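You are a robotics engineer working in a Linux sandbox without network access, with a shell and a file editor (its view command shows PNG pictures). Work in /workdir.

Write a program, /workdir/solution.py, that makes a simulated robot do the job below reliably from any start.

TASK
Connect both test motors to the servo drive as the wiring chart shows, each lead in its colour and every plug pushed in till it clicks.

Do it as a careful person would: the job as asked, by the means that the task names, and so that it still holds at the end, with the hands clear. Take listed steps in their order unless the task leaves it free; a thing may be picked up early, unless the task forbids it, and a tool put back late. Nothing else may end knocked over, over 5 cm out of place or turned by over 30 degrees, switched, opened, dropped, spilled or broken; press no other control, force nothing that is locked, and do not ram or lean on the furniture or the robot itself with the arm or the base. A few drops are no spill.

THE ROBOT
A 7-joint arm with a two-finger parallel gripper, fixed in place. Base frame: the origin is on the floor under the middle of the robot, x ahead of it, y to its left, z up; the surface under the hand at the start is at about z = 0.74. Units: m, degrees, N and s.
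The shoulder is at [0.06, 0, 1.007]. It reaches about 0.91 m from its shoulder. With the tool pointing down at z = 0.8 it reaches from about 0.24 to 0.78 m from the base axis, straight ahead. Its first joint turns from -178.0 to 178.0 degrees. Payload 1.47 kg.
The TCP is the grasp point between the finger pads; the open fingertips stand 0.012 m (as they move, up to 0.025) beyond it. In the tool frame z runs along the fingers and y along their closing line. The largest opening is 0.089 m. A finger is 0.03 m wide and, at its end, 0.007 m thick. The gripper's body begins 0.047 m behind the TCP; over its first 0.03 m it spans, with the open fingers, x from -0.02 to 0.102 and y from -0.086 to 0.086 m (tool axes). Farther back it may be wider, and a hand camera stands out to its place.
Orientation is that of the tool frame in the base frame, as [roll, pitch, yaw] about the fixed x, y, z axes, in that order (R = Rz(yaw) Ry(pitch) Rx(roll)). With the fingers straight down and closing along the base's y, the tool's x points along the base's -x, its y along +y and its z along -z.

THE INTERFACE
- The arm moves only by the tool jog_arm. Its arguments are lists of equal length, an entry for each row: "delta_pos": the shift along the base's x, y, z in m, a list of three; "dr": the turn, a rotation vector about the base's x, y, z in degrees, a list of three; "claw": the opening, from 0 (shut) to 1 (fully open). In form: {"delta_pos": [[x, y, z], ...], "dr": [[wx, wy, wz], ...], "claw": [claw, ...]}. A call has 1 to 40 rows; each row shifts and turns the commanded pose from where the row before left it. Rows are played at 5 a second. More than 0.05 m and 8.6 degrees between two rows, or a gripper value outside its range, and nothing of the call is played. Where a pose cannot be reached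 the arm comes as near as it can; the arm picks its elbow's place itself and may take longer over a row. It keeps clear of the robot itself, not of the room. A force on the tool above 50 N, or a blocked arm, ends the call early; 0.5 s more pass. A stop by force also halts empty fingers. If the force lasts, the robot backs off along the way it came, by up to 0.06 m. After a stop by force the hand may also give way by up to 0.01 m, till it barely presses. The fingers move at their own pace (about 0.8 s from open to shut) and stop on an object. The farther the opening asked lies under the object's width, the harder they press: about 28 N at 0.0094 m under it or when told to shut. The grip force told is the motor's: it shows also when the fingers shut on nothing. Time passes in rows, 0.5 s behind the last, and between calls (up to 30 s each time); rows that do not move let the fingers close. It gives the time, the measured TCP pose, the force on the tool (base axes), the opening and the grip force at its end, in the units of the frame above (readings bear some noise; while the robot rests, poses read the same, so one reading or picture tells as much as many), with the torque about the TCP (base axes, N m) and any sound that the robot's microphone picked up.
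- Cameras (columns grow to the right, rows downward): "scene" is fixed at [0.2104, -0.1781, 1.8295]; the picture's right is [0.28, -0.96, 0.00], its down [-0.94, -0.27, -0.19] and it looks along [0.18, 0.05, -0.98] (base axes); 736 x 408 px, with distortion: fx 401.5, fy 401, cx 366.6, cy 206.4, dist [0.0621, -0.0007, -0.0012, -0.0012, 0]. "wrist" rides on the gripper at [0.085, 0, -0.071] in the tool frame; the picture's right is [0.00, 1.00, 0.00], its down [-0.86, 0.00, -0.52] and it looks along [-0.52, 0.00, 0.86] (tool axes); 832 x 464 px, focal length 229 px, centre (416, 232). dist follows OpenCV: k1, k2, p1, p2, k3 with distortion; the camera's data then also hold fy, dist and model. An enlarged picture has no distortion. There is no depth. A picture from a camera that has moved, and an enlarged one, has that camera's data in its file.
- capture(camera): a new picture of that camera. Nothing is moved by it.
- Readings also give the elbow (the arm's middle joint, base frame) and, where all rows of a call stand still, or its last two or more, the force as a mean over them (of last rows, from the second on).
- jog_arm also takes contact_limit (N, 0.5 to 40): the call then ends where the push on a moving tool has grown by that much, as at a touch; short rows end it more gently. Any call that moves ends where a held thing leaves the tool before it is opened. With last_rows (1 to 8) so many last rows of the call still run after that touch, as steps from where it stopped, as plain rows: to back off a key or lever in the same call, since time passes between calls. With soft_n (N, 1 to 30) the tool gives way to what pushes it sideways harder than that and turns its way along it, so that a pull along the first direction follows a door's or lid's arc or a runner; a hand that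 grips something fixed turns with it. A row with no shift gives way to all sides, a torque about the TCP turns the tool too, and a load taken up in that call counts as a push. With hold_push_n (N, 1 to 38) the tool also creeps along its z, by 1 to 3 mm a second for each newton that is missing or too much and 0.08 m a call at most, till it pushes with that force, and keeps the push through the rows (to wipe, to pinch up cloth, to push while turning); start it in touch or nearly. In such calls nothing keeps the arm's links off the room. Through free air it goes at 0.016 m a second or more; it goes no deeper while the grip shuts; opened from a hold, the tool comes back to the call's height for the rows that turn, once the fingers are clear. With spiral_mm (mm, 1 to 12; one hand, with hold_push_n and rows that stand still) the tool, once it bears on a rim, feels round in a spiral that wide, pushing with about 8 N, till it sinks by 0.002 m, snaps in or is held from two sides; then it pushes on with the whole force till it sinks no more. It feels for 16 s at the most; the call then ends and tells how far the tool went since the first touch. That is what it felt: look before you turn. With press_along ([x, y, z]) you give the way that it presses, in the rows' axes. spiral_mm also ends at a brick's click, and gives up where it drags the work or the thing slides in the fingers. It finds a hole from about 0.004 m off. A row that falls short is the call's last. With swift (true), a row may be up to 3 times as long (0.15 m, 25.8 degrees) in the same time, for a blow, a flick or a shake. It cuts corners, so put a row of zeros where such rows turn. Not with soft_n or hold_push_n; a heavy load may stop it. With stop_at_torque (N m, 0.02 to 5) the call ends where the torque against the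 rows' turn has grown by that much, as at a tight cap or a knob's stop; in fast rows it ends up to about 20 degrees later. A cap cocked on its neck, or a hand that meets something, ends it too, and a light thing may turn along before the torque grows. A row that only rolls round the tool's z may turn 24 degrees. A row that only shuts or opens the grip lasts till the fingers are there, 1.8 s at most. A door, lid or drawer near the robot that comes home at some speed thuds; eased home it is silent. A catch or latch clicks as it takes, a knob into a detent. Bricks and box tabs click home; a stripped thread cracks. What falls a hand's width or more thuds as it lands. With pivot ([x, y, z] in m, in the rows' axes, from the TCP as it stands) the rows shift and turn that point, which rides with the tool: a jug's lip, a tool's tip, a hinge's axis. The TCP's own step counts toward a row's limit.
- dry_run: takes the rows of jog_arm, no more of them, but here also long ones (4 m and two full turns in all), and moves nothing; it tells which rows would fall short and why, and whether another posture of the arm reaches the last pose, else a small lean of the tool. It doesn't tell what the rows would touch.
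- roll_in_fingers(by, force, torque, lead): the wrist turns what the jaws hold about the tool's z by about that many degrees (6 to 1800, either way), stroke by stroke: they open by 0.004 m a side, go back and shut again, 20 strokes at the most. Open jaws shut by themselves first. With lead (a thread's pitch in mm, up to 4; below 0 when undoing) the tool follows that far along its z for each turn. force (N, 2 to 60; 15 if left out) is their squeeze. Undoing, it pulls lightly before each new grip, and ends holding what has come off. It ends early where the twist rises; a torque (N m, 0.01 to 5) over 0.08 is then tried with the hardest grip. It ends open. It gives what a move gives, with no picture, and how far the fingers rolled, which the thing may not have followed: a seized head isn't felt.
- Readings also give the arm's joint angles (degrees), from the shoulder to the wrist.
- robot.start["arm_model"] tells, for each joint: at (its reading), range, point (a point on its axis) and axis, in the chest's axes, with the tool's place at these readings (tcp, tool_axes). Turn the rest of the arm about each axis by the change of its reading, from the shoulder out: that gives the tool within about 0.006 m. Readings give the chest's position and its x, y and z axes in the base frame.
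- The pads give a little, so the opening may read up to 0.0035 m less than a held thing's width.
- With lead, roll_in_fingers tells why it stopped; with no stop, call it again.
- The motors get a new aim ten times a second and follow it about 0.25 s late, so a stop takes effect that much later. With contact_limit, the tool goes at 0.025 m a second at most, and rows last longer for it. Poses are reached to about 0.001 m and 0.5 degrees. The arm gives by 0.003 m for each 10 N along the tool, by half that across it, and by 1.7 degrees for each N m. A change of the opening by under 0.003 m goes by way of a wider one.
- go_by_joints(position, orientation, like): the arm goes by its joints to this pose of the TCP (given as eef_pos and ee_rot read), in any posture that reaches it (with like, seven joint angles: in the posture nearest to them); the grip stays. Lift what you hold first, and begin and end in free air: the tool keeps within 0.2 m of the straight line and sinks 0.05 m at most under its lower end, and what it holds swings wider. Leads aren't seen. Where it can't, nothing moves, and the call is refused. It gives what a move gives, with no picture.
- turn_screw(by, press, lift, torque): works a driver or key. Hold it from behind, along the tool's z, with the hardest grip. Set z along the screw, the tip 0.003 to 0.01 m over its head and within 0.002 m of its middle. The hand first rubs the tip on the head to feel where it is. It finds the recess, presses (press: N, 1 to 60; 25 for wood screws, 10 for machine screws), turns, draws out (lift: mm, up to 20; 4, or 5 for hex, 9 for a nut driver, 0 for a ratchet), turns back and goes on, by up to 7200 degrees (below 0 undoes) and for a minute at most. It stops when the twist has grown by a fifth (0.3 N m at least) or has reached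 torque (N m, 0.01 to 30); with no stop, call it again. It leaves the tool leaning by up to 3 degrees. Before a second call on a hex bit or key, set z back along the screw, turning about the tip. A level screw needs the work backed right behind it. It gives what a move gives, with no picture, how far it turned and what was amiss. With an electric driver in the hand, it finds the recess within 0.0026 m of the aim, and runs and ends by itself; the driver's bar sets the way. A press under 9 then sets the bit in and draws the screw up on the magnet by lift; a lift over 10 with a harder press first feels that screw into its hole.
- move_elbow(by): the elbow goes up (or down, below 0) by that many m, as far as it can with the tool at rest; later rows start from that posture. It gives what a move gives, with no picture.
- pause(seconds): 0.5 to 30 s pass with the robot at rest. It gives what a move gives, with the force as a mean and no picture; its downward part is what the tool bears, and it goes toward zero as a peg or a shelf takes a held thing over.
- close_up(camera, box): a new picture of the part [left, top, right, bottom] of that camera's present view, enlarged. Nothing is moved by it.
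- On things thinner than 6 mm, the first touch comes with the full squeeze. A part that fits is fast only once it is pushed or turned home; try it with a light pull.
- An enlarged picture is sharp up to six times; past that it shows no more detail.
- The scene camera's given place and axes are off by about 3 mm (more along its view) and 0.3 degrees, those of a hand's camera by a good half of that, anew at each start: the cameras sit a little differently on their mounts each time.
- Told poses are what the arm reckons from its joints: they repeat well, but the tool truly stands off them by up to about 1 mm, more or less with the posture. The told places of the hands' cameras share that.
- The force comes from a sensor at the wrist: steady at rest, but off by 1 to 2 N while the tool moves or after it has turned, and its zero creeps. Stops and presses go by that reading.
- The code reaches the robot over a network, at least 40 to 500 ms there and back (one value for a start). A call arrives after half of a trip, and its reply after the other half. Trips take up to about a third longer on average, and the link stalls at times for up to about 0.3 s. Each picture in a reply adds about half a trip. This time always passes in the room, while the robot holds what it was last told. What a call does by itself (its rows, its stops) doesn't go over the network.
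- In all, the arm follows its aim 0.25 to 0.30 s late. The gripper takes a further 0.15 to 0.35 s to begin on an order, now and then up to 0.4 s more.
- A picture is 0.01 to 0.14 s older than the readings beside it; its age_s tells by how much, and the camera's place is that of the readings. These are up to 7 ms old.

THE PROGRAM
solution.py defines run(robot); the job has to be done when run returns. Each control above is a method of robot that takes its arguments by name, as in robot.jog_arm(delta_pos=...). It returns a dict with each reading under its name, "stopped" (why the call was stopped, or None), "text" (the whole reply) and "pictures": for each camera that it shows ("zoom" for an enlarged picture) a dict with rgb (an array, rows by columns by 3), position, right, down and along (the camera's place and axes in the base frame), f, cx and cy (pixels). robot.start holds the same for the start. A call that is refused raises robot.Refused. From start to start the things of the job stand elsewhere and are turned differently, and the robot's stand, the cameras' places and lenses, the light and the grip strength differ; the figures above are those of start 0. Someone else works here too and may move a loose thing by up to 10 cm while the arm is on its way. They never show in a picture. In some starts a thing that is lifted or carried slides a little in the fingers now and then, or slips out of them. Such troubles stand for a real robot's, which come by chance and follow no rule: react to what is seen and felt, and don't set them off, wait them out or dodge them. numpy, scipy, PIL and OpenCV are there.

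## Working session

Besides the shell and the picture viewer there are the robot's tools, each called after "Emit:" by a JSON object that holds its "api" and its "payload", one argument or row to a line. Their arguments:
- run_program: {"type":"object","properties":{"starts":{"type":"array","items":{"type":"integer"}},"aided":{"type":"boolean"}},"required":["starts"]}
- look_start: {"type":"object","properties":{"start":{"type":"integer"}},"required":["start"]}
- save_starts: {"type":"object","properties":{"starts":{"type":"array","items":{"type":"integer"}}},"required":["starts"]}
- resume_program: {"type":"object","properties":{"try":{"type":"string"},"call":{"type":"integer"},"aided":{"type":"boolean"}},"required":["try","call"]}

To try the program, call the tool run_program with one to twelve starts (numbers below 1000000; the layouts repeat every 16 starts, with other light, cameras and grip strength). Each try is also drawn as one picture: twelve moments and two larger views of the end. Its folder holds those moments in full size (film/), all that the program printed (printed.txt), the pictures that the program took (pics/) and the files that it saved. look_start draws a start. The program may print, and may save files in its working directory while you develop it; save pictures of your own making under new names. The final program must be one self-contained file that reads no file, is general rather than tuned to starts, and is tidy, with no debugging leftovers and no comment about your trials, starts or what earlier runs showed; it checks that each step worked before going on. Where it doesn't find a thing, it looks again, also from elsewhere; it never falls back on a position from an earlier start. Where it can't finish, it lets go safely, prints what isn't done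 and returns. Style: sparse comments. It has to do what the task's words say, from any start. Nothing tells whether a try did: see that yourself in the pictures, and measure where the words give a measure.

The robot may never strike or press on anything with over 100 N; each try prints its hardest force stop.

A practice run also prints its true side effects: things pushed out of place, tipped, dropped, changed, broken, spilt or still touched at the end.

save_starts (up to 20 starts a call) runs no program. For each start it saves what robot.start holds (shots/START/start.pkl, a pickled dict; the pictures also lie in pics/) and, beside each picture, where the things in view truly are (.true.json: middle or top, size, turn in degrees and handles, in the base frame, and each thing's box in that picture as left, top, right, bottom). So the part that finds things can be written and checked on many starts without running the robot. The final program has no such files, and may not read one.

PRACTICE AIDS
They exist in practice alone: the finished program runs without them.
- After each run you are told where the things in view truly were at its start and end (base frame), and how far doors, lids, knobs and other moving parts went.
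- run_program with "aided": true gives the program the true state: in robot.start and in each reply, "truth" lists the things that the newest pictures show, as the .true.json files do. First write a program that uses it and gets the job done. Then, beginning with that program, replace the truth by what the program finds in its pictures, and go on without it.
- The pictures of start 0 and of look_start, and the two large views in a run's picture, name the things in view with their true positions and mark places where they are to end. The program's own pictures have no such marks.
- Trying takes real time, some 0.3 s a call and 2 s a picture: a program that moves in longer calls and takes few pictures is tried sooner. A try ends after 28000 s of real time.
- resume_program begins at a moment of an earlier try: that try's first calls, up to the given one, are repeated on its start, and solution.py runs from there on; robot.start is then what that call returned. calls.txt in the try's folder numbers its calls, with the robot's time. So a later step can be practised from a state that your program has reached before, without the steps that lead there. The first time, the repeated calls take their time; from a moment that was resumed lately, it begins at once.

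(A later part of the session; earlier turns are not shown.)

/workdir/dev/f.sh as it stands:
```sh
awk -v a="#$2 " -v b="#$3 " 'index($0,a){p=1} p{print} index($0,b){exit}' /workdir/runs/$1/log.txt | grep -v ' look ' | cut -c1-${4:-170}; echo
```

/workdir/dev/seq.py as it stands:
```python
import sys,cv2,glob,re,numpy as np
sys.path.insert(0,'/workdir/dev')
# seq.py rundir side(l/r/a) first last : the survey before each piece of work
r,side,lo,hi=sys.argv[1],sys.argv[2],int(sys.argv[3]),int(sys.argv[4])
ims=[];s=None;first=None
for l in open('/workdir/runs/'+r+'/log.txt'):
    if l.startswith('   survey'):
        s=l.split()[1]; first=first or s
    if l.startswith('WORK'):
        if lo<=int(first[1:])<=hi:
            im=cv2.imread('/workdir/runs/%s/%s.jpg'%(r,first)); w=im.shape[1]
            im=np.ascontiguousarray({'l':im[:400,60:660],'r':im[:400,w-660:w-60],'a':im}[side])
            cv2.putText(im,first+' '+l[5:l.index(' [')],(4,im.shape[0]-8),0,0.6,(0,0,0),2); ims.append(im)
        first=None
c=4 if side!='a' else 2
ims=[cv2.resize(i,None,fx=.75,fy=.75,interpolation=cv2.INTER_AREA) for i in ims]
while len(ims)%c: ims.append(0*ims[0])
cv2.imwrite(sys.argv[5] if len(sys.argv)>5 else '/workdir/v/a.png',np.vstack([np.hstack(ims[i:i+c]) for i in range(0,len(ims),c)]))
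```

Emit:
{"api": "run_program", "payload": {
  "starts": [52,48,51,40,41,42,43,44,45,46,47]
}}

```text
start 52: the program ran to its end; ended at 903 s after 410 calls; force stops 0; side effects: none; picture: runs/017_start52/film.png
truly, at the start (base frame, m): purple brake lead middle [0.125, 0.609, 0.749]; purple plug middle [0.232, 0.668, 0.746], turned -81.0 degrees; purple plug middle [0.245, 0.589, 0.746], turned -81.0 degrees; orange power lead middle [0.113, 0.429, 0.744]; orange plug middle [0.115, 0.552, 0.748], turned -20.0 degrees; orange plug middle [0.19, 0.525, 0.748], turned -20.0 degrees; green encoder lead middle [0.238, 0.47, 0.743]; green plug middle [0.333, 0.558, 0.746], turned -74.0 degrees; green plug middle [0.354, 0.481, 0.746], turned -74.0 degrees; orange power lead middle [0.376, 0.334, 0.744]; orange plug middle [0.421, 0.449, 0.748], turned -40.0 degrees; orange plug middle [0.482, 0.397, 0.748], turned -40.0 degrees; green encoder lead middle [0.487, 0.169, 0.745]; green plug middle [0.597, 0.227, 0.746], turned -80.0 degrees; green plug middle [0.609, 0.148, 0.746], turned -80.0 degrees; purple brake lead middle [0.444, 0.198, 0.744]
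truly, at the end (base frame, m): purple brake lead middle [0.225, 0.57, 0.763]; purple plug middle [0.248, 0.704, 0.782], turned -45.0 degrees; purple plug middle [0.361, 0.591, 0.782], turned -45.0 degrees; orange power lead middle [0.235, 0.577, 0.773]; orange plug middle [0.213, 0.739, 0.781], turned -43.0 degrees; orange plug middle [0.396, 0.556, 0.782], turned -46.0 degrees; green encoder lead middle [0.289, 0.515, 0.762]; green plug middle [0.283, 0.669, 0.782], turned -45.0 degrees; green plug middle [0.432, 0.52, 0.782], turned -45.0 degrees; orange power lead middle [0.466, 0.336, 0.766]; orange plug middle [0.467, 0.485, 0.782], turned -44.0 degrees; orange plug middle [0.615, 0.336, 0.782], turned -46.0 degrees; green encoder lead middle [0.525, 0.288, 0.771]; green plug middle [0.502, 0.449, 0.782], turned -45.0 degrees; green plug middle [0.686, 0.266, 0.782], turned -45.0 degrees; purple brake lead middle [0.517, 0.278, 0.762]
All twelve plugs have clicked in as the chart shows.

start 48: the program ran to its end; ended at 515 s after 301 calls; force stops 0; side effects: none; picture: runs/017_start48/film.png
truly, at the start (base frame, m): purple brake lead middle [0.394, 0.103, 0.743]; purple plug middle [0.499, 0.169, 0.746], turned -77.0 degrees; purple plug middle [0.518, 0.092, 0.746], turned -77.0 degrees; orange power lead middle [0.42, 0.219, 0.744]; orange plug middle [0.514, 0.298, 0.748], turned -69.0 degrees; orange plug middle [0.543, 0.224, 0.748], turned -69.0 degrees; green encoder lead middle [0.357, -0.012, 0.743]; green plug middle [0.469, 0.041, 0.746], turned -83.0 degrees; green plug middle [0.478, -0.038, 0.746], turned -83.0 degrees; orange power lead middle [0.398, -0.113, 0.746]; orange plug middle [0.519, -0.099,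 0.748], turned -101.0 degrees; orange plug middle [0.505, -0.177, 0.748], turned -104.0 degrees; green encoder lead middle [0.379, -0.457, 0.743]; green plug middle [0.469, -0.371, 0.746], turned -65.0 degrees; green plug middle [0.503, -0.443, 0.746], turned -65.0 degrees; purple brake lead middle [0.293, -0.174, 0.743]
truly, at the end (base frame, m): purple brake lead middle [0.462, 0.144, 0.762]; purple plug middle [0.573, 0.222, 0.782], turned -90.0 degrees; purple plug middle [0.573, 0.062, 0.782], turned -90.0 degrees; orange power lead middle [0.475, 0.143, 0.77]; orange plug middle [0.573, 0.272, 0.782], turned -89.0 degrees; orange plug middle [0.573, 0.013, 0.782], turned -91.0 degrees; green encoder lead middle [0.466, 0.068, 0.769]; green plug middle [0.573, 0.172, 0.782], turned -90.0 degrees; green plug middle [0.573, -0.038, 0.782], turned -90.0 degrees; orange power lead middle [0.468, -0.193, 0.762]; orange plug middle [0.573, -0.088, 0.782], turned -89.0 degrees; orange plug middle [0.573, -0.298, 0.782], turned -91.0 degrees; green encoder lead middle [0.476, -0.267, 0.767]; green plug middle [0.573, -0.138, 0.782], turned -90.0 degrees; purple brake lead middle [0.461, -0.268, 0.766]; purple plug middle [0.573, -0.188, 0.782], turned -90.0 degrees
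All twelve plugs have clicked in as the chart shows.

start 51: the program ran to its end; ended at 325 s after 185 calls; force stops 0; side effects: none; picture: runs/017_start51/film.png
truly, at the start (base frame, m): purple brake lead middle [0.376, 0.158, 0.743]; purple plug middle [0.49, 0.209, 0.746], turned -85.0 degrees; purple plug middle [0.497, 0.13, 0.746], turned -85.0 degrees; orange power lead middle [0.395, 0.369, 0.744]; orange plug middle [0.516, 0.393, 0.748], turned -98.0 degrees; orange plug middle [0.505, 0.314, 0.748], turned -98.0 degrees; green encoder lead middle [0.404, 0.065, 0.743]; green plug middle [0.526, 0.095, 0.746], turned -94.0 degrees; green plug middle [0.517, 0.019, 0.746], turned -95.0 degrees; orange power lead middle [0.383, -0.016, 0.746]; orange plug middle [0.502, -0.042, 0.748], turned -120.0 degrees; orange plug middle [0.471, -0.102, 0.748], turned -117.0 degrees; green encoder lead middle [0.4, -0.373, 0.743]; green plug middle [0.504, -0.306, 0.746], turned -76.0 degrees; green plug middle [0.524, -0.383, 0.746], turned -76.0 degrees; purple brake lead middle [0.361, -0.178, 0.743]
truly, at the end (base frame, m): purple brake lead middle [0.376, 0.158, 0.743]; purple plug middle [0.49, 0.209, 0.746], turned -85.0 degrees; purple plug middle [0.497, 0.13, 0.746], turned -85.0 degrees; orange power lead middle [0.395, 0.369, 0.744]; orange plug middle [0.516, 0.393, 0.748], turned -98.0 degrees; orange plug middle [0.505, 0.314, 0.748], turned -98.0 degrees; green encoder lead middle [0.404, 0.065, 0.743]; green plug middle [0.526, 0.095, 0.746], turned -94.0 degrees; green plug middle [0.517, 0.019, 0.746], turned -95.0 degrees; orange power lead middle [0.468, -0.143, 0.763]; orange plug middle [0.573, -0.038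, 0.782], turned -89.0 degrees; orange plug middle [0.573, -0.248, 0.782], turned -90.0 degrees; green encoder lead middle [0.476, -0.219, 0.767]; green plug middle [0.573, -0.088, 0.782], turned -89.0 degrees; green plug middle [0.573, -0.347, 0.782], turned -91.0 degrees; purple brake lead middle [0.467, -0.227, 0.768]
Not plugged in: left PWR, left BRK, left ENC, X1, X2, X3.

start 40: the program ran to its end; ended at 490 s after 302 calls; force stops 0; side effects: none; picture: runs/017_start40/film.png
truly, at the start (base frame, m): purple brake lead middle [0.359, 0.194, 0.745]; purple plug middle [0.481, 0.171, 0.746], turned -119.0 degrees; purple plug middle [0.442, 0.101, 0.747], turned -121.0 degrees; orange power lead middle [0.394, 0.33, 0.744]; orange plug middle [0.514, 0.303, 0.748], turned -122.0 degrees; orange plug middle [0.472, 0.234, 0.748], turned -122.0 degrees; green encoder lead middle [0.419, 0.116, 0.743]; green plug middle [0.543, 0.113, 0.746], turned -110.0 degrees; green plug middle [0.515, 0.038, 0.746], turned -110.0 degrees; orange power lead middle [0.401, -0.076, 0.744]; orange plug middle [0.525, -0.074, 0.748], turned -108.0 degrees; orange plug middle [0.5, -0.15, 0.748], turned -108.0 degrees; green encoder lead middle [0.369, -0.463, 0.743]; green plug middle [0.469, -0.391, 0.746], turned -73.0 degrees; green plug middle [0.493, -0.467, 0.746], turned -73.0 degrees; purple brake lead middle [0.361, -0.241, 0.743]
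truly, at the end (base frame, m): purple brake lead middle [0.461, 0.143, 0.766]; purple plug middle [0.573, 0.222, 0.782], turned -90.0 degrees; purple plug middle [0.573, 0.063, 0.782], turned -90.0 degrees; orange power lead middle [0.476, 0.143, 0.767]; orange plug middle [0.573, 0.272, 0.782], turned -90.0 degrees; orange plug middle [0.573, 0.013, 0.782], turned -91.0 degrees; green encoder lead middle [0.468, 0.068, 0.762]; green plug middle [0.573, 0.173, 0.782], turned -90.0 degrees; green plug middle [0.573, -0.037, 0.782], turned -90.0 degrees; orange power lead middle [0.467, -0.192, 0.766]; orange plug middle [0.573, -0.088, 0.782], turned -90.0 degrees; orange plug middle [0.573, -0.297, 0.782], turned -90.0 degrees; green encoder lead middle [0.475, -0.267, 0.771]; green plug middle [0.573, -0.138, 0.782], turned -90.0 degrees; green plug middle [0.573, -0.397, 0.782], turned -90.0 degrees; purple brake lead middle [0.462, -0.267, 0.762]
All twelve plugs have clicked in as the chart shows.

start 41: the program ran to its end; ended at 1318 s after 692 calls; force stops 0; side effects: none; picture: runs/017_start41/film.png
truly, at the start (base frame, m): purple brake lead middle [0.14, 0.37, 0.743]; purple plug middle [0.186, 0.485, 0.746], turned -41.0 degrees; purple plug middle [0.247, 0.433, 0.746], turned -41.0 degrees; orange power lead middle [0.023, 0.548, 0.744]; orange plug middle [0.11, 0.636, 0.748], turned -64.0 degrees; orange plug middle [0.146, 0.564, 0.748], turned -64.0 degrees; green encoder lead middle [0.319, 0.336, 0.743]; green plug middle [0.334, 0.459, 0.746], turned -26.0 degrees; green plug middle [0.406, 0.424, 0.746], turned -26.0 degrees; orange power lead middle [0.37, 0.241, 0.744]; orange plug middle [0.415, 0.358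, 0.748], turned -36.0 degrees; orange plug middle [0.472, 0.307, 0.748], turned -41.0 degrees; green encoder lead middle [0.604, 0.042, 0.745]; green plug middle [0.628, 0.158, 0.747], turned -33.0 degrees; green plug middle [0.7, 0.127, 0.746], turned -30.0 degrees; purple brake lead middle [0.531, 0.099, 0.745]
truly, at the end (base frame, m): purple brake lead middle [0.224, 0.498, 0.766]; purple plug middle [0.248, 0.633, 0.782], turned -45.0 degrees; purple plug middle [0.361, 0.52, 0.782], turned -45.0 degrees; orange power lead middle [0.235, 0.509, 0.767]; orange plug middle [0.212, 0.668, 0.782], turned -44.0 degrees; orange plug middle [0.396, 0.485, 0.782], turned -46.0 degrees; green encoder lead middle [0.283, 0.449, 0.762]; green plug middle [0.283, 0.598, 0.782], turned -45.0 degrees; green plug middle [0.432, 0.45, 0.782], turned -45.0 degrees; orange power lead middle [0.466, 0.265, 0.765]; orange plug middle [0.467, 0.414, 0.782], turned -44.0 degrees; orange plug middle [0.615, 0.266, 0.782], turned -46.0 degrees; green encoder lead middle [0.525, 0.218, 0.77]; green plug middle [0.502, 0.379, 0.782], turned -45.0 degrees; green plug middle [0.686, 0.195, 0.782], turned -45.0 degrees; purple brake lead middle [0.52, 0.207, 0.761]
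All twelve plugs have clicked in as the chart shows.

start 42: the program ran to its end; ended at 623 s after 352 calls; force stops 0; side effects: none; picture: runs/017_start42/film.png
truly, at the start (base frame, m): purple brake lead middle [0.293, 0.158, 0.743]; purple plug middle [0.411, 0.199, 0.746], turned -90.0 degrees; purple plug middle [0.411, 0.119, 0.746], turned -90.0 degrees; orange power lead middle [0.35, 0.374, 0.744]; orange plug middle [0.463, 0.424, 0.748], turned -85.0 degrees; orange plug middle [0.469, 0.344, 0.748], turned -85.0 degrees; green encoder lead middle [0.39, 0.164, 0.746]; green plug middle [0.51, 0.174, 0.746], turned -104.0 degrees; green plug middle [0.491, 0.096, 0.746], turned -104.0 degrees; orange power lead middle [0.411, -0.046, 0.745]; orange plug middle [0.524, 0.005, 0.748], turned -85.0 degrees; orange plug middle [0.531, -0.075, 0.748], turned -85.0 degrees; green encoder lead middle [0.368, -0.389, 0.743]; green plug middle [0.445, -0.292, 0.746], turned -57.0 degrees; green plug middle [0.488, -0.359, 0.746], turned -57.0 degrees; purple brake lead middle [0.317, -0.117, 0.743]
truly, at the end (base frame, m): purple brake lead middle [0.462, 0.243, 0.762]; purple plug middle [0.573, 0.322, 0.782], turned -90.0 degrees; purple plug middle [0.573, 0.163, 0.782], turned -90.0 degrees; orange power lead middle [0.476, 0.243, 0.769]; orange plug middle [0.573, 0.372, 0.782], turned -89.0 degrees; orange plug middle [0.573, 0.113, 0.782], turned -91.0 degrees; green encoder lead middle [0.469, 0.169, 0.762]; green plug middle [0.573, 0.272, 0.782], turned -90.0 degrees; green plug middle [0.573, 0.063, 0.782], turned -90.0 degrees; orange power lead middle [0.468, -0.092, 0.762]; orange plug middle [0.573, 0.012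, 0.782], turned -89.0 degrees; orange plug middle [0.573, -0.197, 0.782], turned -90.0 degrees; green encoder lead middle [0.476, -0.167, 0.767]; green plug middle [0.573, -0.038, 0.782], turned -90.0 degrees; green plug middle [0.573, -0.297, 0.782], turned -91.0 degrees; purple brake lead middle [0.461, -0.168, 0.766]
All twelve plugs have clicked in as the chart shows.

start 43: the program ran to its end; ended at 534 s after 349 calls; force stops 0; side effects: none; picture: runs/017_start43/film.png
truly, at the start (base frame, m): purple brake lead middle [0.394, 0.157, 0.743]; purple plug middle [0.504, 0.214, 0.746], turned -82.0 degrees; purple plug middle [0.516, 0.135, 0.746], turned -82.0 degrees; orange power lead middle [0.326, 0.374, 0.744]; orange plug middle [0.448, 0.355, 0.748], turned -118.0 degrees; orange plug middle [0.411, 0.284, 0.748], turned -118.0 degrees; green encoder lead middle [0.396, 0.038, 0.743]; green plug middle [0.513, 0.077, 0.746], turned -90.0 degrees; green plug middle [0.513, -0.003, 0.746], turned -90.0 degrees; orange power lead middle [0.415, -0.055, 0.75]; orange plug middle [0.538, -0.053, 0.748], turned -108.0 degrees; orange plug middle [0.513, -0.129, 0.748], turned -108.0 degrees; green encoder lead middle [0.414, -0.41, 0.743]; green plug middle [0.53, -0.365, 0.746], turned -88.0 degrees; green plug middle [0.533, -0.445, 0.746], turned -88.0 degrees; purple brake lead middle [0.292, -0.174, 0.743]
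truly, at the end (base frame, m): purple brake lead middle [0.467, 0.215, 0.771]; purple plug middle [0.573, 0.272, 0.782], turned -90.0 degrees; purple plug middle [0.573, 0.112, 0.782], turned -90.0 degrees; orange power lead middle [0.475, 0.194, 0.768]; orange plug middle [0.573, 0.322, 0.782], turned -89.0 degrees; orange plug middle [0.573, 0.063, 0.782], turned -92.0 degrees; green encoder lead middle [0.468, 0.118, 0.763]; green plug middle [0.573, 0.222, 0.782], turned -90.0 degrees; green plug middle [0.573, 0.012, 0.782], turned -90.0 degrees; orange power lead middle [0.467, -0.143, 0.765]; orange plug middle [0.573, -0.038, 0.782], turned -89.0 degrees; orange plug middle [0.573, -0.247, 0.782], turned -91.0 degrees; green encoder lead middle [0.475, -0.217, 0.769]; green plug middle [0.573, -0.088, 0.782], turned -89.0 degrees; green plug middle [0.573, -0.347, 0.782], turned -91.0 degrees; purple brake lead middle [0.46, -0.218, 0.769]
All twelve plugs have clicked in as the chart shows.

start 44: the program ran to its end; ended at 548 s after 323 calls; force stops 0; side effects: none; picture: runs/017_start44/film.png
truly, at the start (base frame, m): purple brake lead middle [0.172, 0.319, 0.744]; purple plug middle [0.264, 0.404, 0.747], turned -66.0 degrees; purple plug middle [0.298, 0.324, 0.746], turned -69.0 degrees; orange power lead middle [0.138, 0.486, 0.744]; orange plug middle [0.186, 0.6, 0.748], turned -42.0 degrees; orange plug middle [0.246, 0.546, 0.748], turned -42.0 degrees; green encoder lead middle [0.257, 0.412, 0.743]; green plug middle [0.332, 0.511, 0.746], turned -56.0 degrees; green plug middle [0.376, 0.444, 0.746], turned -55.0 degrees; orange power lead middle [0.367, 0.215, 0.744]; orange plug middle [0.445, 0.311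, 0.748], turned -58.0 degrees; orange plug middle [0.488, 0.243, 0.748], turned -58.0 degrees; green encoder lead middle [0.538, -0.024, 0.743]; green plug middle [0.597, 0.085, 0.746], turned -47.0 degrees; green plug middle [0.652, 0.026, 0.746], turned -47.0 degrees; purple brake lead middle [0.506, 0.118, 0.743]
truly, at the end (base frame, m): purple brake lead middle [0.261, 0.461, 0.767]; purple plug middle [0.283, 0.598, 0.782], turned -45.0 degrees; purple plug middle [0.396, 0.485, 0.782], turned -45.0 degrees; orange power lead middle [0.271, 0.473, 0.767]; orange plug middle [0.248, 0.633, 0.782], turned -44.0 degrees; orange plug middle [0.431, 0.45, 0.782], turned -46.0 degrees; green encoder lead middle [0.317, 0.415, 0.762]; green plug middle [0.319, 0.562, 0.782], turned -45.0 degrees; green plug middle [0.467, 0.414, 0.782], turned -45.0 degrees; orange power lead middle [0.501, 0.23, 0.766]; orange plug middle [0.502, 0.379, 0.782], turned -45.0 degrees; orange plug middle [0.651, 0.23, 0.782], turned -46.0 degrees; green encoder lead middle [0.561, 0.182, 0.771]; green plug middle [0.538, 0.343, 0.782], turned -45.0 degrees; green plug middle [0.721, 0.16, 0.782], turned -45.0 degrees; purple brake lead middle [0.551, 0.173, 0.762]
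All twelve plugs have clicked in as the chart shows.

start 45: the program ran to its end; ended at 606 s after 313 calls; force stops 0; side effects: none; picture: runs/017_start45/film.png
truly, at the start (base frame, m): purple brake lead middle [0.298, 0.213, 0.743]; purple plug middle [0.416, 0.247, 0.746], turned -93.0 degrees; purple plug middle [0.414, 0.172, 0.746], turned -91.0 degrees; orange power lead middle [0.359, 0.315, 0.745]; orange plug middle [0.444, 0.405, 0.748], turned -62.0 degrees; orange plug middle [0.481, 0.334, 0.748], turned -63.0 degrees; green encoder lead middle [0.397, 0.057, 0.743]; green plug middle [0.498, 0.115, 0.746], turned -70.0 degrees; green plug middle [0.525, 0.04, 0.746], turned -70.0 degrees; orange power lead middle [0.364, -0.035, 0.745]; orange plug middle [0.485, -0.003, 0.748], turned -94.0 degrees; orange plug middle [0.477, -0.083, 0.748], turned -94.0 degrees; green encoder lead middle [0.404, -0.358, 0.743]; green plug middle [0.499, -0.277, 0.746], turned -69.0 degrees; green plug middle [0.528, -0.352, 0.746], turned -69.0 degrees; purple brake lead middle [0.266, -0.06, 0.741]
truly, at the end (base frame, m): purple brake lead middle [0.461, 0.243, 0.763]; purple plug middle [0.573, 0.322, 0.782], turned -90.0 degrees; purple plug middle [0.573, 0.163, 0.782], turned -90.0 degrees; orange power lead middle [0.477, 0.243, 0.764]; orange plug middle [0.573, 0.372, 0.782], turned -89.0 degrees; orange plug middle [0.573, 0.113, 0.782], turned -91.0 degrees; green encoder lead middle [0.467, 0.176, 0.766]; green plug middle [0.573, 0.272, 0.782], turned -90.0 degrees; green plug middle [0.573, 0.063, 0.782], turned -90.0 degrees; orange power lead middle [0.468, -0.092, 0.763]; orange plug middle [0.573, 0.012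, 0.782], turned -90.0 degrees; orange plug middle [0.573, -0.197, 0.782], turned -91.0 degrees; green encoder lead middle [0.476, -0.167, 0.767]; green plug middle [0.573, -0.038, 0.782], turned -90.0 degrees; green plug middle [0.573, -0.297, 0.782], turned -91.0 degrees; purple brake lead middle [0.461, -0.166, 0.766]
All twelve plugs have clicked in as the chart shows.

start 46: the program ran to its end; ended at 509 s after 304 calls; force stops 0; side effects: none; picture: runs/017_start46/film.png
truly, at the start (base frame, m): purple brake lead middle [0.171, 0.465, 0.743]; purple plug middle [0.228, 0.575, 0.746], turned -47.0 degrees; purple plug middle [0.283, 0.517, 0.746], turned -47.0 degrees; orange power lead middle [0.031, 0.57, 0.744]; orange plug middle [0.126, 0.648, 0.748], turned -70.0 degrees; orange plug middle [0.154, 0.573, 0.748], turned -69.0 degrees; green encoder lead middle [0.294, 0.328, 0.743]; green plug middle [0.323, 0.449, 0.746], turned -33.0 degrees; green plug middle [0.391, 0.406, 0.746], turned -33.0 degrees; orange power lead middle [0.338, 0.217, 0.744]; orange plug middle [0.394, 0.327, 0.748], turned -46.0 degrees; orange plug middle [0.45, 0.27, 0.748], turned -46.0 degrees; green encoder lead middle [0.629, 0.039, 0.743]; green plug middle [0.642, 0.163, 0.746], turned -25.0 degrees; green plug middle [0.715, 0.129, 0.746], turned -25.0 degrees; purple brake lead middle [0.465, 0.162, 0.743]
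truly, at the end (base frame, m): purple brake lead middle [0.219, 0.505, 0.763]; purple plug middle [0.248, 0.633, 0.782], turned -45.0 degrees; purple plug middle [0.361, 0.52, 0.782], turned -45.0 degrees; orange power lead middle [0.239, 0.506, 0.764]; orange plug middle [0.213, 0.668, 0.782], turned -43.0 degrees; orange plug middle [0.396, 0.485, 0.782], turned -46.0 degrees; green encoder lead middle [0.275, 0.467, 0.768]; green plug middle [0.283, 0.598, 0.782], turned -45.0 degrees; green plug middle [0.432, 0.449, 0.782], turned -45.0 degrees; orange power lead middle [0.466, 0.265, 0.765]; orange plug middle [0.467, 0.414, 0.782], turned -44.0 degrees; orange plug middle [0.615, 0.266, 0.782], turned -45.0 degrees; green encoder lead middle [0.525, 0.217, 0.769]; green plug middle [0.502, 0.378, 0.781], turned -44.0 degrees; green plug middle [0.686, 0.195, 0.781], turned -46.0 degrees; purple brake lead middle [0.516, 0.208, 0.762]
All twelve plugs have clicked in as the chart shows.

start 47: the program ran to its end; ended at 821 s after 469 calls; force stops 0; side effects: none; picture: runs/017_start47/film.png
truly, at the start (base frame, m): purple brake lead middle [0.346, 0.194, 0.744]; purple plug middle [0.471, 0.201, 0.747], turned -106.0 degrees; purple plug middle [0.447, 0.12, 0.746], turned -108.0 degrees; orange power lead middle [0.398, 0.247, 0.746]; orange plug middle [0.493, 0.325, 0.748], turned -69.0 degrees; orange plug middle [0.521, 0.25, 0.748], turned -69.0 degrees; green encoder lead middle [0.409, -0.02, 0.743]; green plug middle [0.512, 0.049, 0.746], turned -75.0 degrees; green plug middle [0.533, -0.029, 0.746], turned -75.0 degrees; orange power lead middle [0.342, -0.104, 0.746]; orange plug middle [0.461, -0.07,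 0.749], turned -92.0 degrees; orange plug middle [0.456, -0.151, 0.748], turned -93.0 degrees; green encoder lead middle [0.391, -0.431, 0.743]; green plug middle [0.504, -0.38, 0.746], turned -85.0 degrees; green plug middle [0.512, -0.46, 0.746], turned -85.0 degrees; purple brake lead middle [0.362, -0.28, 0.743]
truly, at the end (base frame, m): purple brake lead middle [0.462, 0.139, 0.763]; purple plug middle [0.573, 0.222, 0.782], turned -90.0 degrees; purple plug middle [0.573, 0.062, 0.782], turned -90.0 degrees; orange power lead middle [0.476, 0.143, 0.769]; orange plug middle [0.573, 0.272, 0.782], turned -89.0 degrees; orange plug middle [0.573, 0.013, 0.782], turned -91.0 degrees; green encoder lead middle [0.467, 0.068, 0.764]; green plug middle [0.573, 0.172, 0.782], turned -89.0 degrees; green plug middle [0.573, -0.037, 0.782], turned -90.0 degrees; orange power lead middle [0.467, -0.192, 0.766]; orange plug middle [0.573, -0.088, 0.782], turned -90.0 degrees; orange plug middle [0.573, -0.297, 0.782], turned -91.0 degrees; green encoder lead middle [0.475, -0.268, 0.77]; green plug middle [0.573, -0.138, 0.782], turned -89.0 degrees; green plug middle [0.573, -0.397, 0.781], turned -90.0 degrees; purple brake lead middle [0.462, -0.267, 0.762]
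All twelve plugs have clicked in as the chart shows.
```

```bash
cd /workdir; python3 dev/sum.py 17; bash dev/f.sh 017_start51 150 185 200 | grep -v "^    #"
```

```text
start40 OK #302 surveys 13  P:X6 P:rBRK O:rPWR O:X4 G:X5 G:rENC P:lBRK P:X1 G:X3 G:lENC O:X2(back #257) O:lPWR
start41 OK #692 surveys 30  P:X6 O:rPWR O:X4 G:rENC G:X5(pull s0116) G:X5(pull s0141) G:X5(pull s0166) G:X3 G:lENC P:X1(pull s0237) P:X1(back #270) P:lBRK O:X2 O:lPWR(skew #327) G:X5(pull s0353) P:rBRK(pull s0378) G:X5(pull s0412) P:rBRK(pull s0437) P:rBRK(pull s0470) P:rBRK(pull s0505) P:rBRK(pull s0537) <<s0537 #548 the arm could not change its posture (it found no >> G:X5(pull s0555) P:rBRK(back #594) G:X5(pull s0609) G:X5(pull s0634) G:X5
start42 OK #352 surveys 14  G:X3 G:lENC P:X1(back #82) P:lBRK O:X2 O:lPWR O:X4 O:rPWR P:rBRK(pull s0204) P:X6(pull s0229) G:rENC G:X5 P:rBRK(back #306) P:X6
start43 OK #349 surveys 22  O:rPWR O:X4 P:rBRK(pull s0083) P:X6 P:rBRK G:X5 G:rENC P:X1 P:lBRK G:lENC G:X3 O:X2 O:lPWR
start44 OK #323 surveys 14  P:X6 P:rBRK O:rPWR O:X4 G:X5 G:rENC(skew #137) G:lENC G:X3 O:X2 O:lPWR(skew #226) P:X1 P:lBRK(pull s0268) P:lBRK(skew #293)
start45 OK #313 surveys 14  O:lPWR O:X2 P:lBRK(back #87) P:X1 G:lENC(back #135) G:X3 O:rPWR O:X4 G:X5 G:rENC P:X6(back #268) P:rBRK(skew #283)
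start46 OK #304 surveys 13  P:rBRK P:X6 O:rPWR O:X4 G:rENC G:X5(miss#154) P:X1 P:lBRK G:lENC G:X3 O:X2 O:lPWR(skew #274)
start47 OK #469 surveys 22  P:X1 P:lBRK(pull s0053) P:X6 P:rBRK O:rPWR O:X4(back #156) G:X5 G:rENC P:lBRK(pull s0218) O:lPWR G:X3 G:lENC(pull s0296) G:lENC P:lBRK(pull s0350) <<s0350 #365 the fingers closed to 0.0 mm on its cable.>> P:lBRK(pull s0380) O:X2 P:lBRK
start48 OK #301 surveys 12  O:lPWR O:X2 P:lBRK P:X1 G:lENC(back #124) G:X3 O:rPWR O:X4 P:X6(back #214) P:rBRK G:X5 G:rENC
start51 FAIL #184 surveys 8  P:X6 P:rBRK O:rPWR O:X4 G:X5(pull s0116) G:X5 G:rENC <<s0183 #184 the arm could not change its posture (it found no >> <<s0183 #184 left PWR, left BRK, left ENC, X1, X2, X3.>>
start52 OK #410 surveys 17  P:rBRK O:X4 O:rPWR P:X6 G:X5(pull s0116) G:rENC G:X5(pull s0162) G:X5 G:X3 G:lENC O:X2 P:lBRK P:X1(pull s0297) P:X1(back #330) O:lPWR(pull s0345) O:lPWR(skew #380)
   inhand [-0.0414, -0.0745, 0.7814] -0.4 -0.3 score 0.87 
   held moved [0.0001, 0.0006, 0.0001] -0.2788 -0.3883
   depth 0.0105 [-15.1982, 1.4197, 5.7] heard: snap
   survey s0162 376/0.26 380/0.00 379/0.15 378/0.11 375/-0.21 381/0.02 set()
   plan {'left PWR': (0.05, 2.93), 'X2': (0.05, 2.67), 'X1': (0.09, 1.76), 'left BRK': (0.05, 1.52), 'X3': (0.05, 1.78), 'left ENC': (0.1, 1.56), 'right ENC': (0.04, 1.32)}
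WORK green right ENC [-0.075, -0.3495, 0.7465] -54.0
   skew 0.0
   examine [-0.0753, -0.3487, 0.7454] -53.9 -0.5 score 0.86 
   room -0.006 0.0242 True [0.0, 0.0, 1.0]
   room -0.003 0.0272 True [0.0, 0.0, 1.0]
   room -0.01 0.0202 True [0.0, 0.0, 1.0]
   room -0.014 0.0162 True [0.0, 0.0, 1.0]
   inhand [-0.0411, -0.3343, 0.7815] -0.2 0.1 score 0.87 
   held moved [0.0006, 0.0004, 0.0006] -0.5171 -0.3757
   depth 0.0117 [-10.6947, 4.1139, 1.7] heard: snap
   survey s0183 377/0.26 378/0.00 379/0.14 381/0.13 377/-0.22 384/0.08 set()
   plan {'X2': (0.0, 2.5), 'left PWR': (0.0, 2.77), 'X1': (0.04, 1.6), 'left BRK': (0.0, 1.36), 'X3': (0.0, 1.62), 'left ENC': (0.05, 1.4)}
PRINT Stopping: the arm could not change its posture (it found no way there; nothing moved).
PRINT Not plugged in: left PWR, left BRK, left ENC, X1, X2, X3.
```

```bash
cd /workdir && bash dev/f.sh 017_start51 178 185 170 | grep "^    #"; bash dev/f.sh 017_start41 535 553 170 | grep -v room; tail -3 runs/017_start51/calls.txt | cut -c1-300; echo; grep -h -B1 " go_ " runs/01[67]*/log.txt | grep -o "J \[.*\]" | paste - - | sort | uniq | awk 'NR%3==0' | head -40
```

```text
    #178 jog t 315.1 [0.5663, -0.3469, 0.8015] F [-2.2, -0.1, -0.5] w 0.0128 J [7, 56, -58, 87, 51, 65, 117] 
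    #179 jog t 316.4 [0.5666, -0.3466, 0.8018] F [0.5, 0.2, 0.3] w 0.0228 J [7, 57, -59, 87, 52, 65, 117] 
    #180 jog t 318.0 [0.5637, -0.3468, 0.8722] F [0.0, 0.1, -0.2] w 0.0228 J [8, 51, -63, 85, 47, 72, 119] 
    #181 jog t 320.2 [0.4646, -0.1813, 1.1003] F [-0.1, 0.5, -0.5] w 0.0888 J [50, 31, -96, 88, 22, 102, 134] 
    #184 jog t 324.8 [0.4893, 0.0006, 1.0068] F [0.0, 0.0, 0.1] w 0.0888 J [81, 39, -100, 106, 29, 90, 129] 
    #535 jog t 1021.9 [0.2517, 0.475, 1.1001] F [-0.5, -0.1, -0.1] w 0.0887 J [22, 34, 71, 67, -25, 107, -139] 
   survey s0537 380/0.08 389/0.00 381/0.00 375/0.38 379/0.11 378/-0.05 set()
   plan {'right BRK': (1.61, 3.52), 'X5': (1.48, 3.73)}
WORK purple right BRK [-0.1875, -0.1155, 0.7465] 108.0
   skew 0.0
    #538 jog t 1026.6 [0.3632, 0.3054, 1.0066] F [-0.5, 0.1, -0.1] w 0.0887 J [-40, 21, 94, 107, -14, 84, -143] 
    #539 go_ t 1034.5 [0.3632, 0.3053, 1.0068] F [-0.1, 0.2, 0.1] w 0.0887 J [139, 37, -111, 117, 35, 79, 168] 
    #540 jog t 1037.0 [0.3636, 0.3044, 1.0071] F [0.0, 0.3, 0.2] w 0.0887 J [148, 25, -114, 118, 24, 74, 109] 
    #541 jog t 1039.3 [0.3459, 0.2754, 0.8898] F [0.2, 0.1, 0.3] w 0.0209 J [156, 19, -114, 138, 22, 51, 61] 
    #543 jog t 1041.0 [0.415, 0.2279, 0.8802] F [0.1, 0.3, 0.5] w 0.0209 J [144, 5, -112, 134, 6, 48, 54] 
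    #544 jog t 1042.1 [0.4158, 0.2271, 0.8358] F [0.6, 0.0, 0.5] w 0.0209 J [143, -8, -111, 136, -12, 40, 69] 
   examine [-0.1855, -0.1167, 0.7465] 92.5 3.1 score 0.31 
   pull -0.0004 [-0.2387, -0.1275, 0.743] 63.1272 [0.0625, 0.1083, 0.0] -91.0132 8 -0.0017 0.0263 2415.5226
    #546 jog t 1046.3 [0.4161, 0.2262, 0.8903] F [0.6, -0.2, -0.1] w 0.0209 J [142, 9, -110, 133, 11, 49, 51] 
    #547 jog t 1047.3 [0.4156, 0.2263, 0.9103] F [0.1, 0.0, -0.1] w 0.0209 J [143, 13, -113, 132, 14, 54, 48] 
    #548 jog t 1049.0 [0.3629, 0.3045, 1.0068] F [0.1, 0.2, 0.1] w 0.0209 J [155, 21, -118, 119, 19, 71, 43] 
PRINT The plug for right BRK: the arm could not change its posture (it found no way there; nothing moved).
TROUBLE the arm could not change its posture (it found no way there; nothing moved)
    #550 jog t 1050.5 [0.3631, 0.3045, 1.0069] F [0.3, 0.1, 0.3] w 0.0301 J [155, 21, -118, 119, 19, 72, 43] 
    #551 jog t 1052.1 [0.3631, 0.3045, 1.0069] F [0.3, 0.0, 0.3] w 0.05 J [155, 21, -118, 119, 19, 72, 43] 
    #552 jog t 1053.6 [0.3631, 0.3045, 1.0069] F [0.3, 0.1, 0.3] w 0.0887 J [155, 21, -118, 119, 19, 72, 43] 
    #553 jog t 1057.5 [0.4928, 0.2358, 1.0989] F [0.1, 0.1, 0.3] w 0.0887 J [82, 37, -83, 73, 30, 108, 140] 

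182 320.4 s close_up
183 320.7 s close_up
184 324.8 s jog_arm

J [-104, -73, 61, 113, 61, 107, 122]	J [90, 46, -111, 116, 42, 85, 163]
J [-135, 12, 139, 120, -8, 68, -154]	J [-94, 37, 111, 117, -35, 80, -168]
J [-31, -9, 19, 119, 3, 69, 125]	J [83, 37, -111, 117, 34, 79, 169]
J [-33, 45, 101, 105, -35, 94, -131]	J [139, 37, -111, 117, 35, 80, 168]
J [-40, 21, 94, 107, -14, 84, -143]	J [139, 37, -111, 117, 35, 79, 168]
J [-42, 19, 94, 108, -12, 83, -140]	J [138, 37, -111, 117, 35, 80, 169]
J [-43, 14, 92, 108, -8, 82, -146]	J [138, 37, -111, 117, 35, 80, 168]
J [-44, 11, 93, 108, -6, 82, -148]	J [138, 37, -110, 117, 35, 80, 168]
J [-44, 12, 92, 108, -6, 82, -148]	J [138, 37, -111, 117, 35, 80, 168]
J [-44, 12, 93, 108, -6, 82, -148]	J [138, 37, -111, 117, 35, 80, 169]
J [-44, 14, 93, 108, -8, 82, -146]	J [139, 37, -111, 117, 35, 79, 169]
J [-45, 12, 93, 109, -6, 82, -148]	J [138, 37, -111, 117, 35, 80, 168]
J [-49, 37, 111, 118, -35, 79, -163]	J [138, 37, -111, 117, 35, 80, 168]
J [-50, 36, 111, 118, -34, 78, -165]	J [139, 37, -111, 117, 35, 79, 169]
J [-51, 35, 111, 118, -33, 78, -163]	J [138, 37, -111, 117, 35, 80, 168]
J [-56, 28, 113, 118, -27, 75, -156]	J [138, 37, -111, 117, 35, 80, 169]
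J [-59, -2, 101, 108, 6, 83, -162]	J [138, 38, -111, 117, 35, 80, 168]
J [-69, 2, 69, 107, 0, 83, -165]	J [-94, 37, 111, 117, -34, 79, -169]
J [-80, 32, 96, 106, -26, 89, -148]	J [87, 47, -111, 116, 43, 86, 162]
J [-83, 19, 92, 107, -15, 85, -158]	J [88, 47, -111, 117, 43, 86, 162]
J [-85, 16, 92, 107, -10, 84, -148]	J [-94, 37, 111, 117, -34, 79, -169]
J [-87, 17, 93, 108, -11, 83, -142]	J [88, 47, -111, 116, 43, 86, 162]
J [-94, 37, 111, 118, -34, 79, -164]	J [88, 47, -111, 116, 43, 86, 162]
J [-96, 34, 111, 118, -32, 78, -160]	J [87, 47, -111, 116, 43, 86, 162]
J [-98, 31, 112, 118, -29, 76, -133]	J [88, 47, -111, 116, 43, 86, 162]
J [105, 24, -115, 118, 22, 73, 106]	J [87, 47, -111, 116, 43, 86, 162]
J [106, -17, -55, 119, -14, 70, 103]	J [-49, 36, 111, 117, -34, 79, -169]
J [109, 20, -117, 118, 19, 72, 93]	J [88, 47, -111, 116, 43, 86, 162]
J [114, -17, -58, 119, -16, 71, -159]	J [-45, 36, 111, 117, -34, 79, -169]
J [124, 36, -97, 105, 29, 91, 144]	J [-49, 36, 111, 117, -34, 79, -169]
J [125, 34, -97, 106, 27, 90, 146]	J [-49, 36, 111, 117, -34, 79, -169]
J [126, 24, -93, 106, 20, 87, 152]	J [-49, 36, 111, 117, -34, 79, -169]
J [126, 28, -95, 106, 22, 88, 149]	J [-49, 36, 111, 117, -34, 79, -169]
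J [127, 24, -94, 106, 19, 87, 152]	J [-49, 36, 111, 117, -34, 79, -169]
J [127, 25, -93, 106, 19, 87, 152]	J [-49, 36, 111, 117, -34, 79, -169]
J [127, 26, -95, 107, 21, 87, 151]	J [-49, 36, 111, 117, -34, 79, -169]
J [128, 21, -93, 107, 16, 85, 154]	J [-49, 36, 111, 117, -34, 79, -169]
J [132, 14, -92, 108, 9, 83, 149]	J [-49, 36, 111, 117, -34, 79, -169]
J [146, 29, -113, 118, 27, 75, 91]	J [-50, 36, 111, 118, -34, 79, -169]
J [149, 24, -115, 118, 23, 73, 106]	J [-49, 36, 111, 118, -34, 79, -169]
```

```bash
cd /workdir && python3 dev/seq.py 017_start41 r 0 700; grep "^   pull\|^   pinch" runs/017_start41/log.txt
```

```text
   pull 0.0179 [-0.2133, -0.2685, 0.743] 45.5564 [-0.0217, -0.1231, 0.0] 45.5728 6 0.0005 0.0345 469.1725
   pinch -0.0007 -0.0408 0.0181
   pull 0.0184 [-0.204, -0.2976, 0.743] 30.3583 [-0.0217, -0.1231, 0.0] 54.1593 5 0.0017 0.0368 604.0068
   pinch -0.0008 -0.058 0.0197
   pull 0.0175 [-0.2202, -0.3295, 0.743] 61.9499 [0.0217, -0.1231, 0.0] 48.0501 6 0.0005 0.0365 545.6869
   pinch 0.0006 -0.0905 1.0
   pull 0.0277 [-0.2098, 0.1409, 0.743] 5.6635 [-0.0423, -0.0154, 0.0] -6.5778 2 0.0052 0.0213 238.0
   pinch 0.0003 -0.0132 0.013
   pull 0.0208 [-0.1824, -0.315, 0.743] 27.1998 [-0.0651, -0.0546, 0.0] 42.2523 4 0.0029 0.0279 767.8958
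   pinch -0.0008 -0.0281 0.013
   pull 0.009 [-0.2124, -0.234, 0.743] -69.4321 [-0.0078, 0.0443, 0.0] -1.5286 7 -0.0006 0.0388 341.5137
   pinch -0.0 0.0504 0.0579
   pull 0.0209 [-0.231, -0.2948, 0.743] 49.7118 [-0.0182, -0.1034, 0.0] 38.5652 5 0.0018 0.0316 318.1048
   pinch 0.0012 -0.1342 0.0421
   pull 0.0213 [-0.1814, -0.2603, 0.743] -48.791 [-0.0799, 0.0291, 0.0] -40.3135 5 0.0018 0.0244 461.8058
   pinch -0.0003 -0.1086 0.0153
   pull 0.0111 [-0.2047, -0.2404, 0.743] -54.3444 [-0.0651, 0.0546, 0.0] -37.8729 5 -0.0082 0.0239 239.0812
   pinch 0.0009 -0.0803 0.0123
   pull 0.007 [-0.2268, -0.1938, 0.743] -63.0987 [-0.0425, 0.0736, 0.0] -43.2777 6 0.0006 0.0358 383.4174
   pinch 0.0001 -0.0026 0.0285
   pull -0.0004 [-0.2387, -0.1275, 0.743] 63.1272 [0.0625, 0.1083, 0.0] -91.0132 8 -0.0017 0.0263 2415.5226
   pull 0.0098 [-0.2392, -0.2715, 0.743] 75.704 [-0.0148, -0.0837, 0.0] 20.9473 6 -0.0094 0.0404 249.7714
   pinch 0.0014 -0.0473 1.0
   pull 0.0156 [-0.1617, -0.286, 0.743] 0.8813 [-0.0625, -0.1083, 0.0] 64.6003 5 0.0016 0.0223 1134.9902
   pinch 0.0023 -0.0121 0.0076
   pull 0.027 [-0.2166, -0.3714, 0.743] 70.8986 [-0.0125, -0.0217, 0.0] 8.2132 4 0.0029 0.0414 99.1194
   pinch 0.0006 -0.0415 1.0
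```

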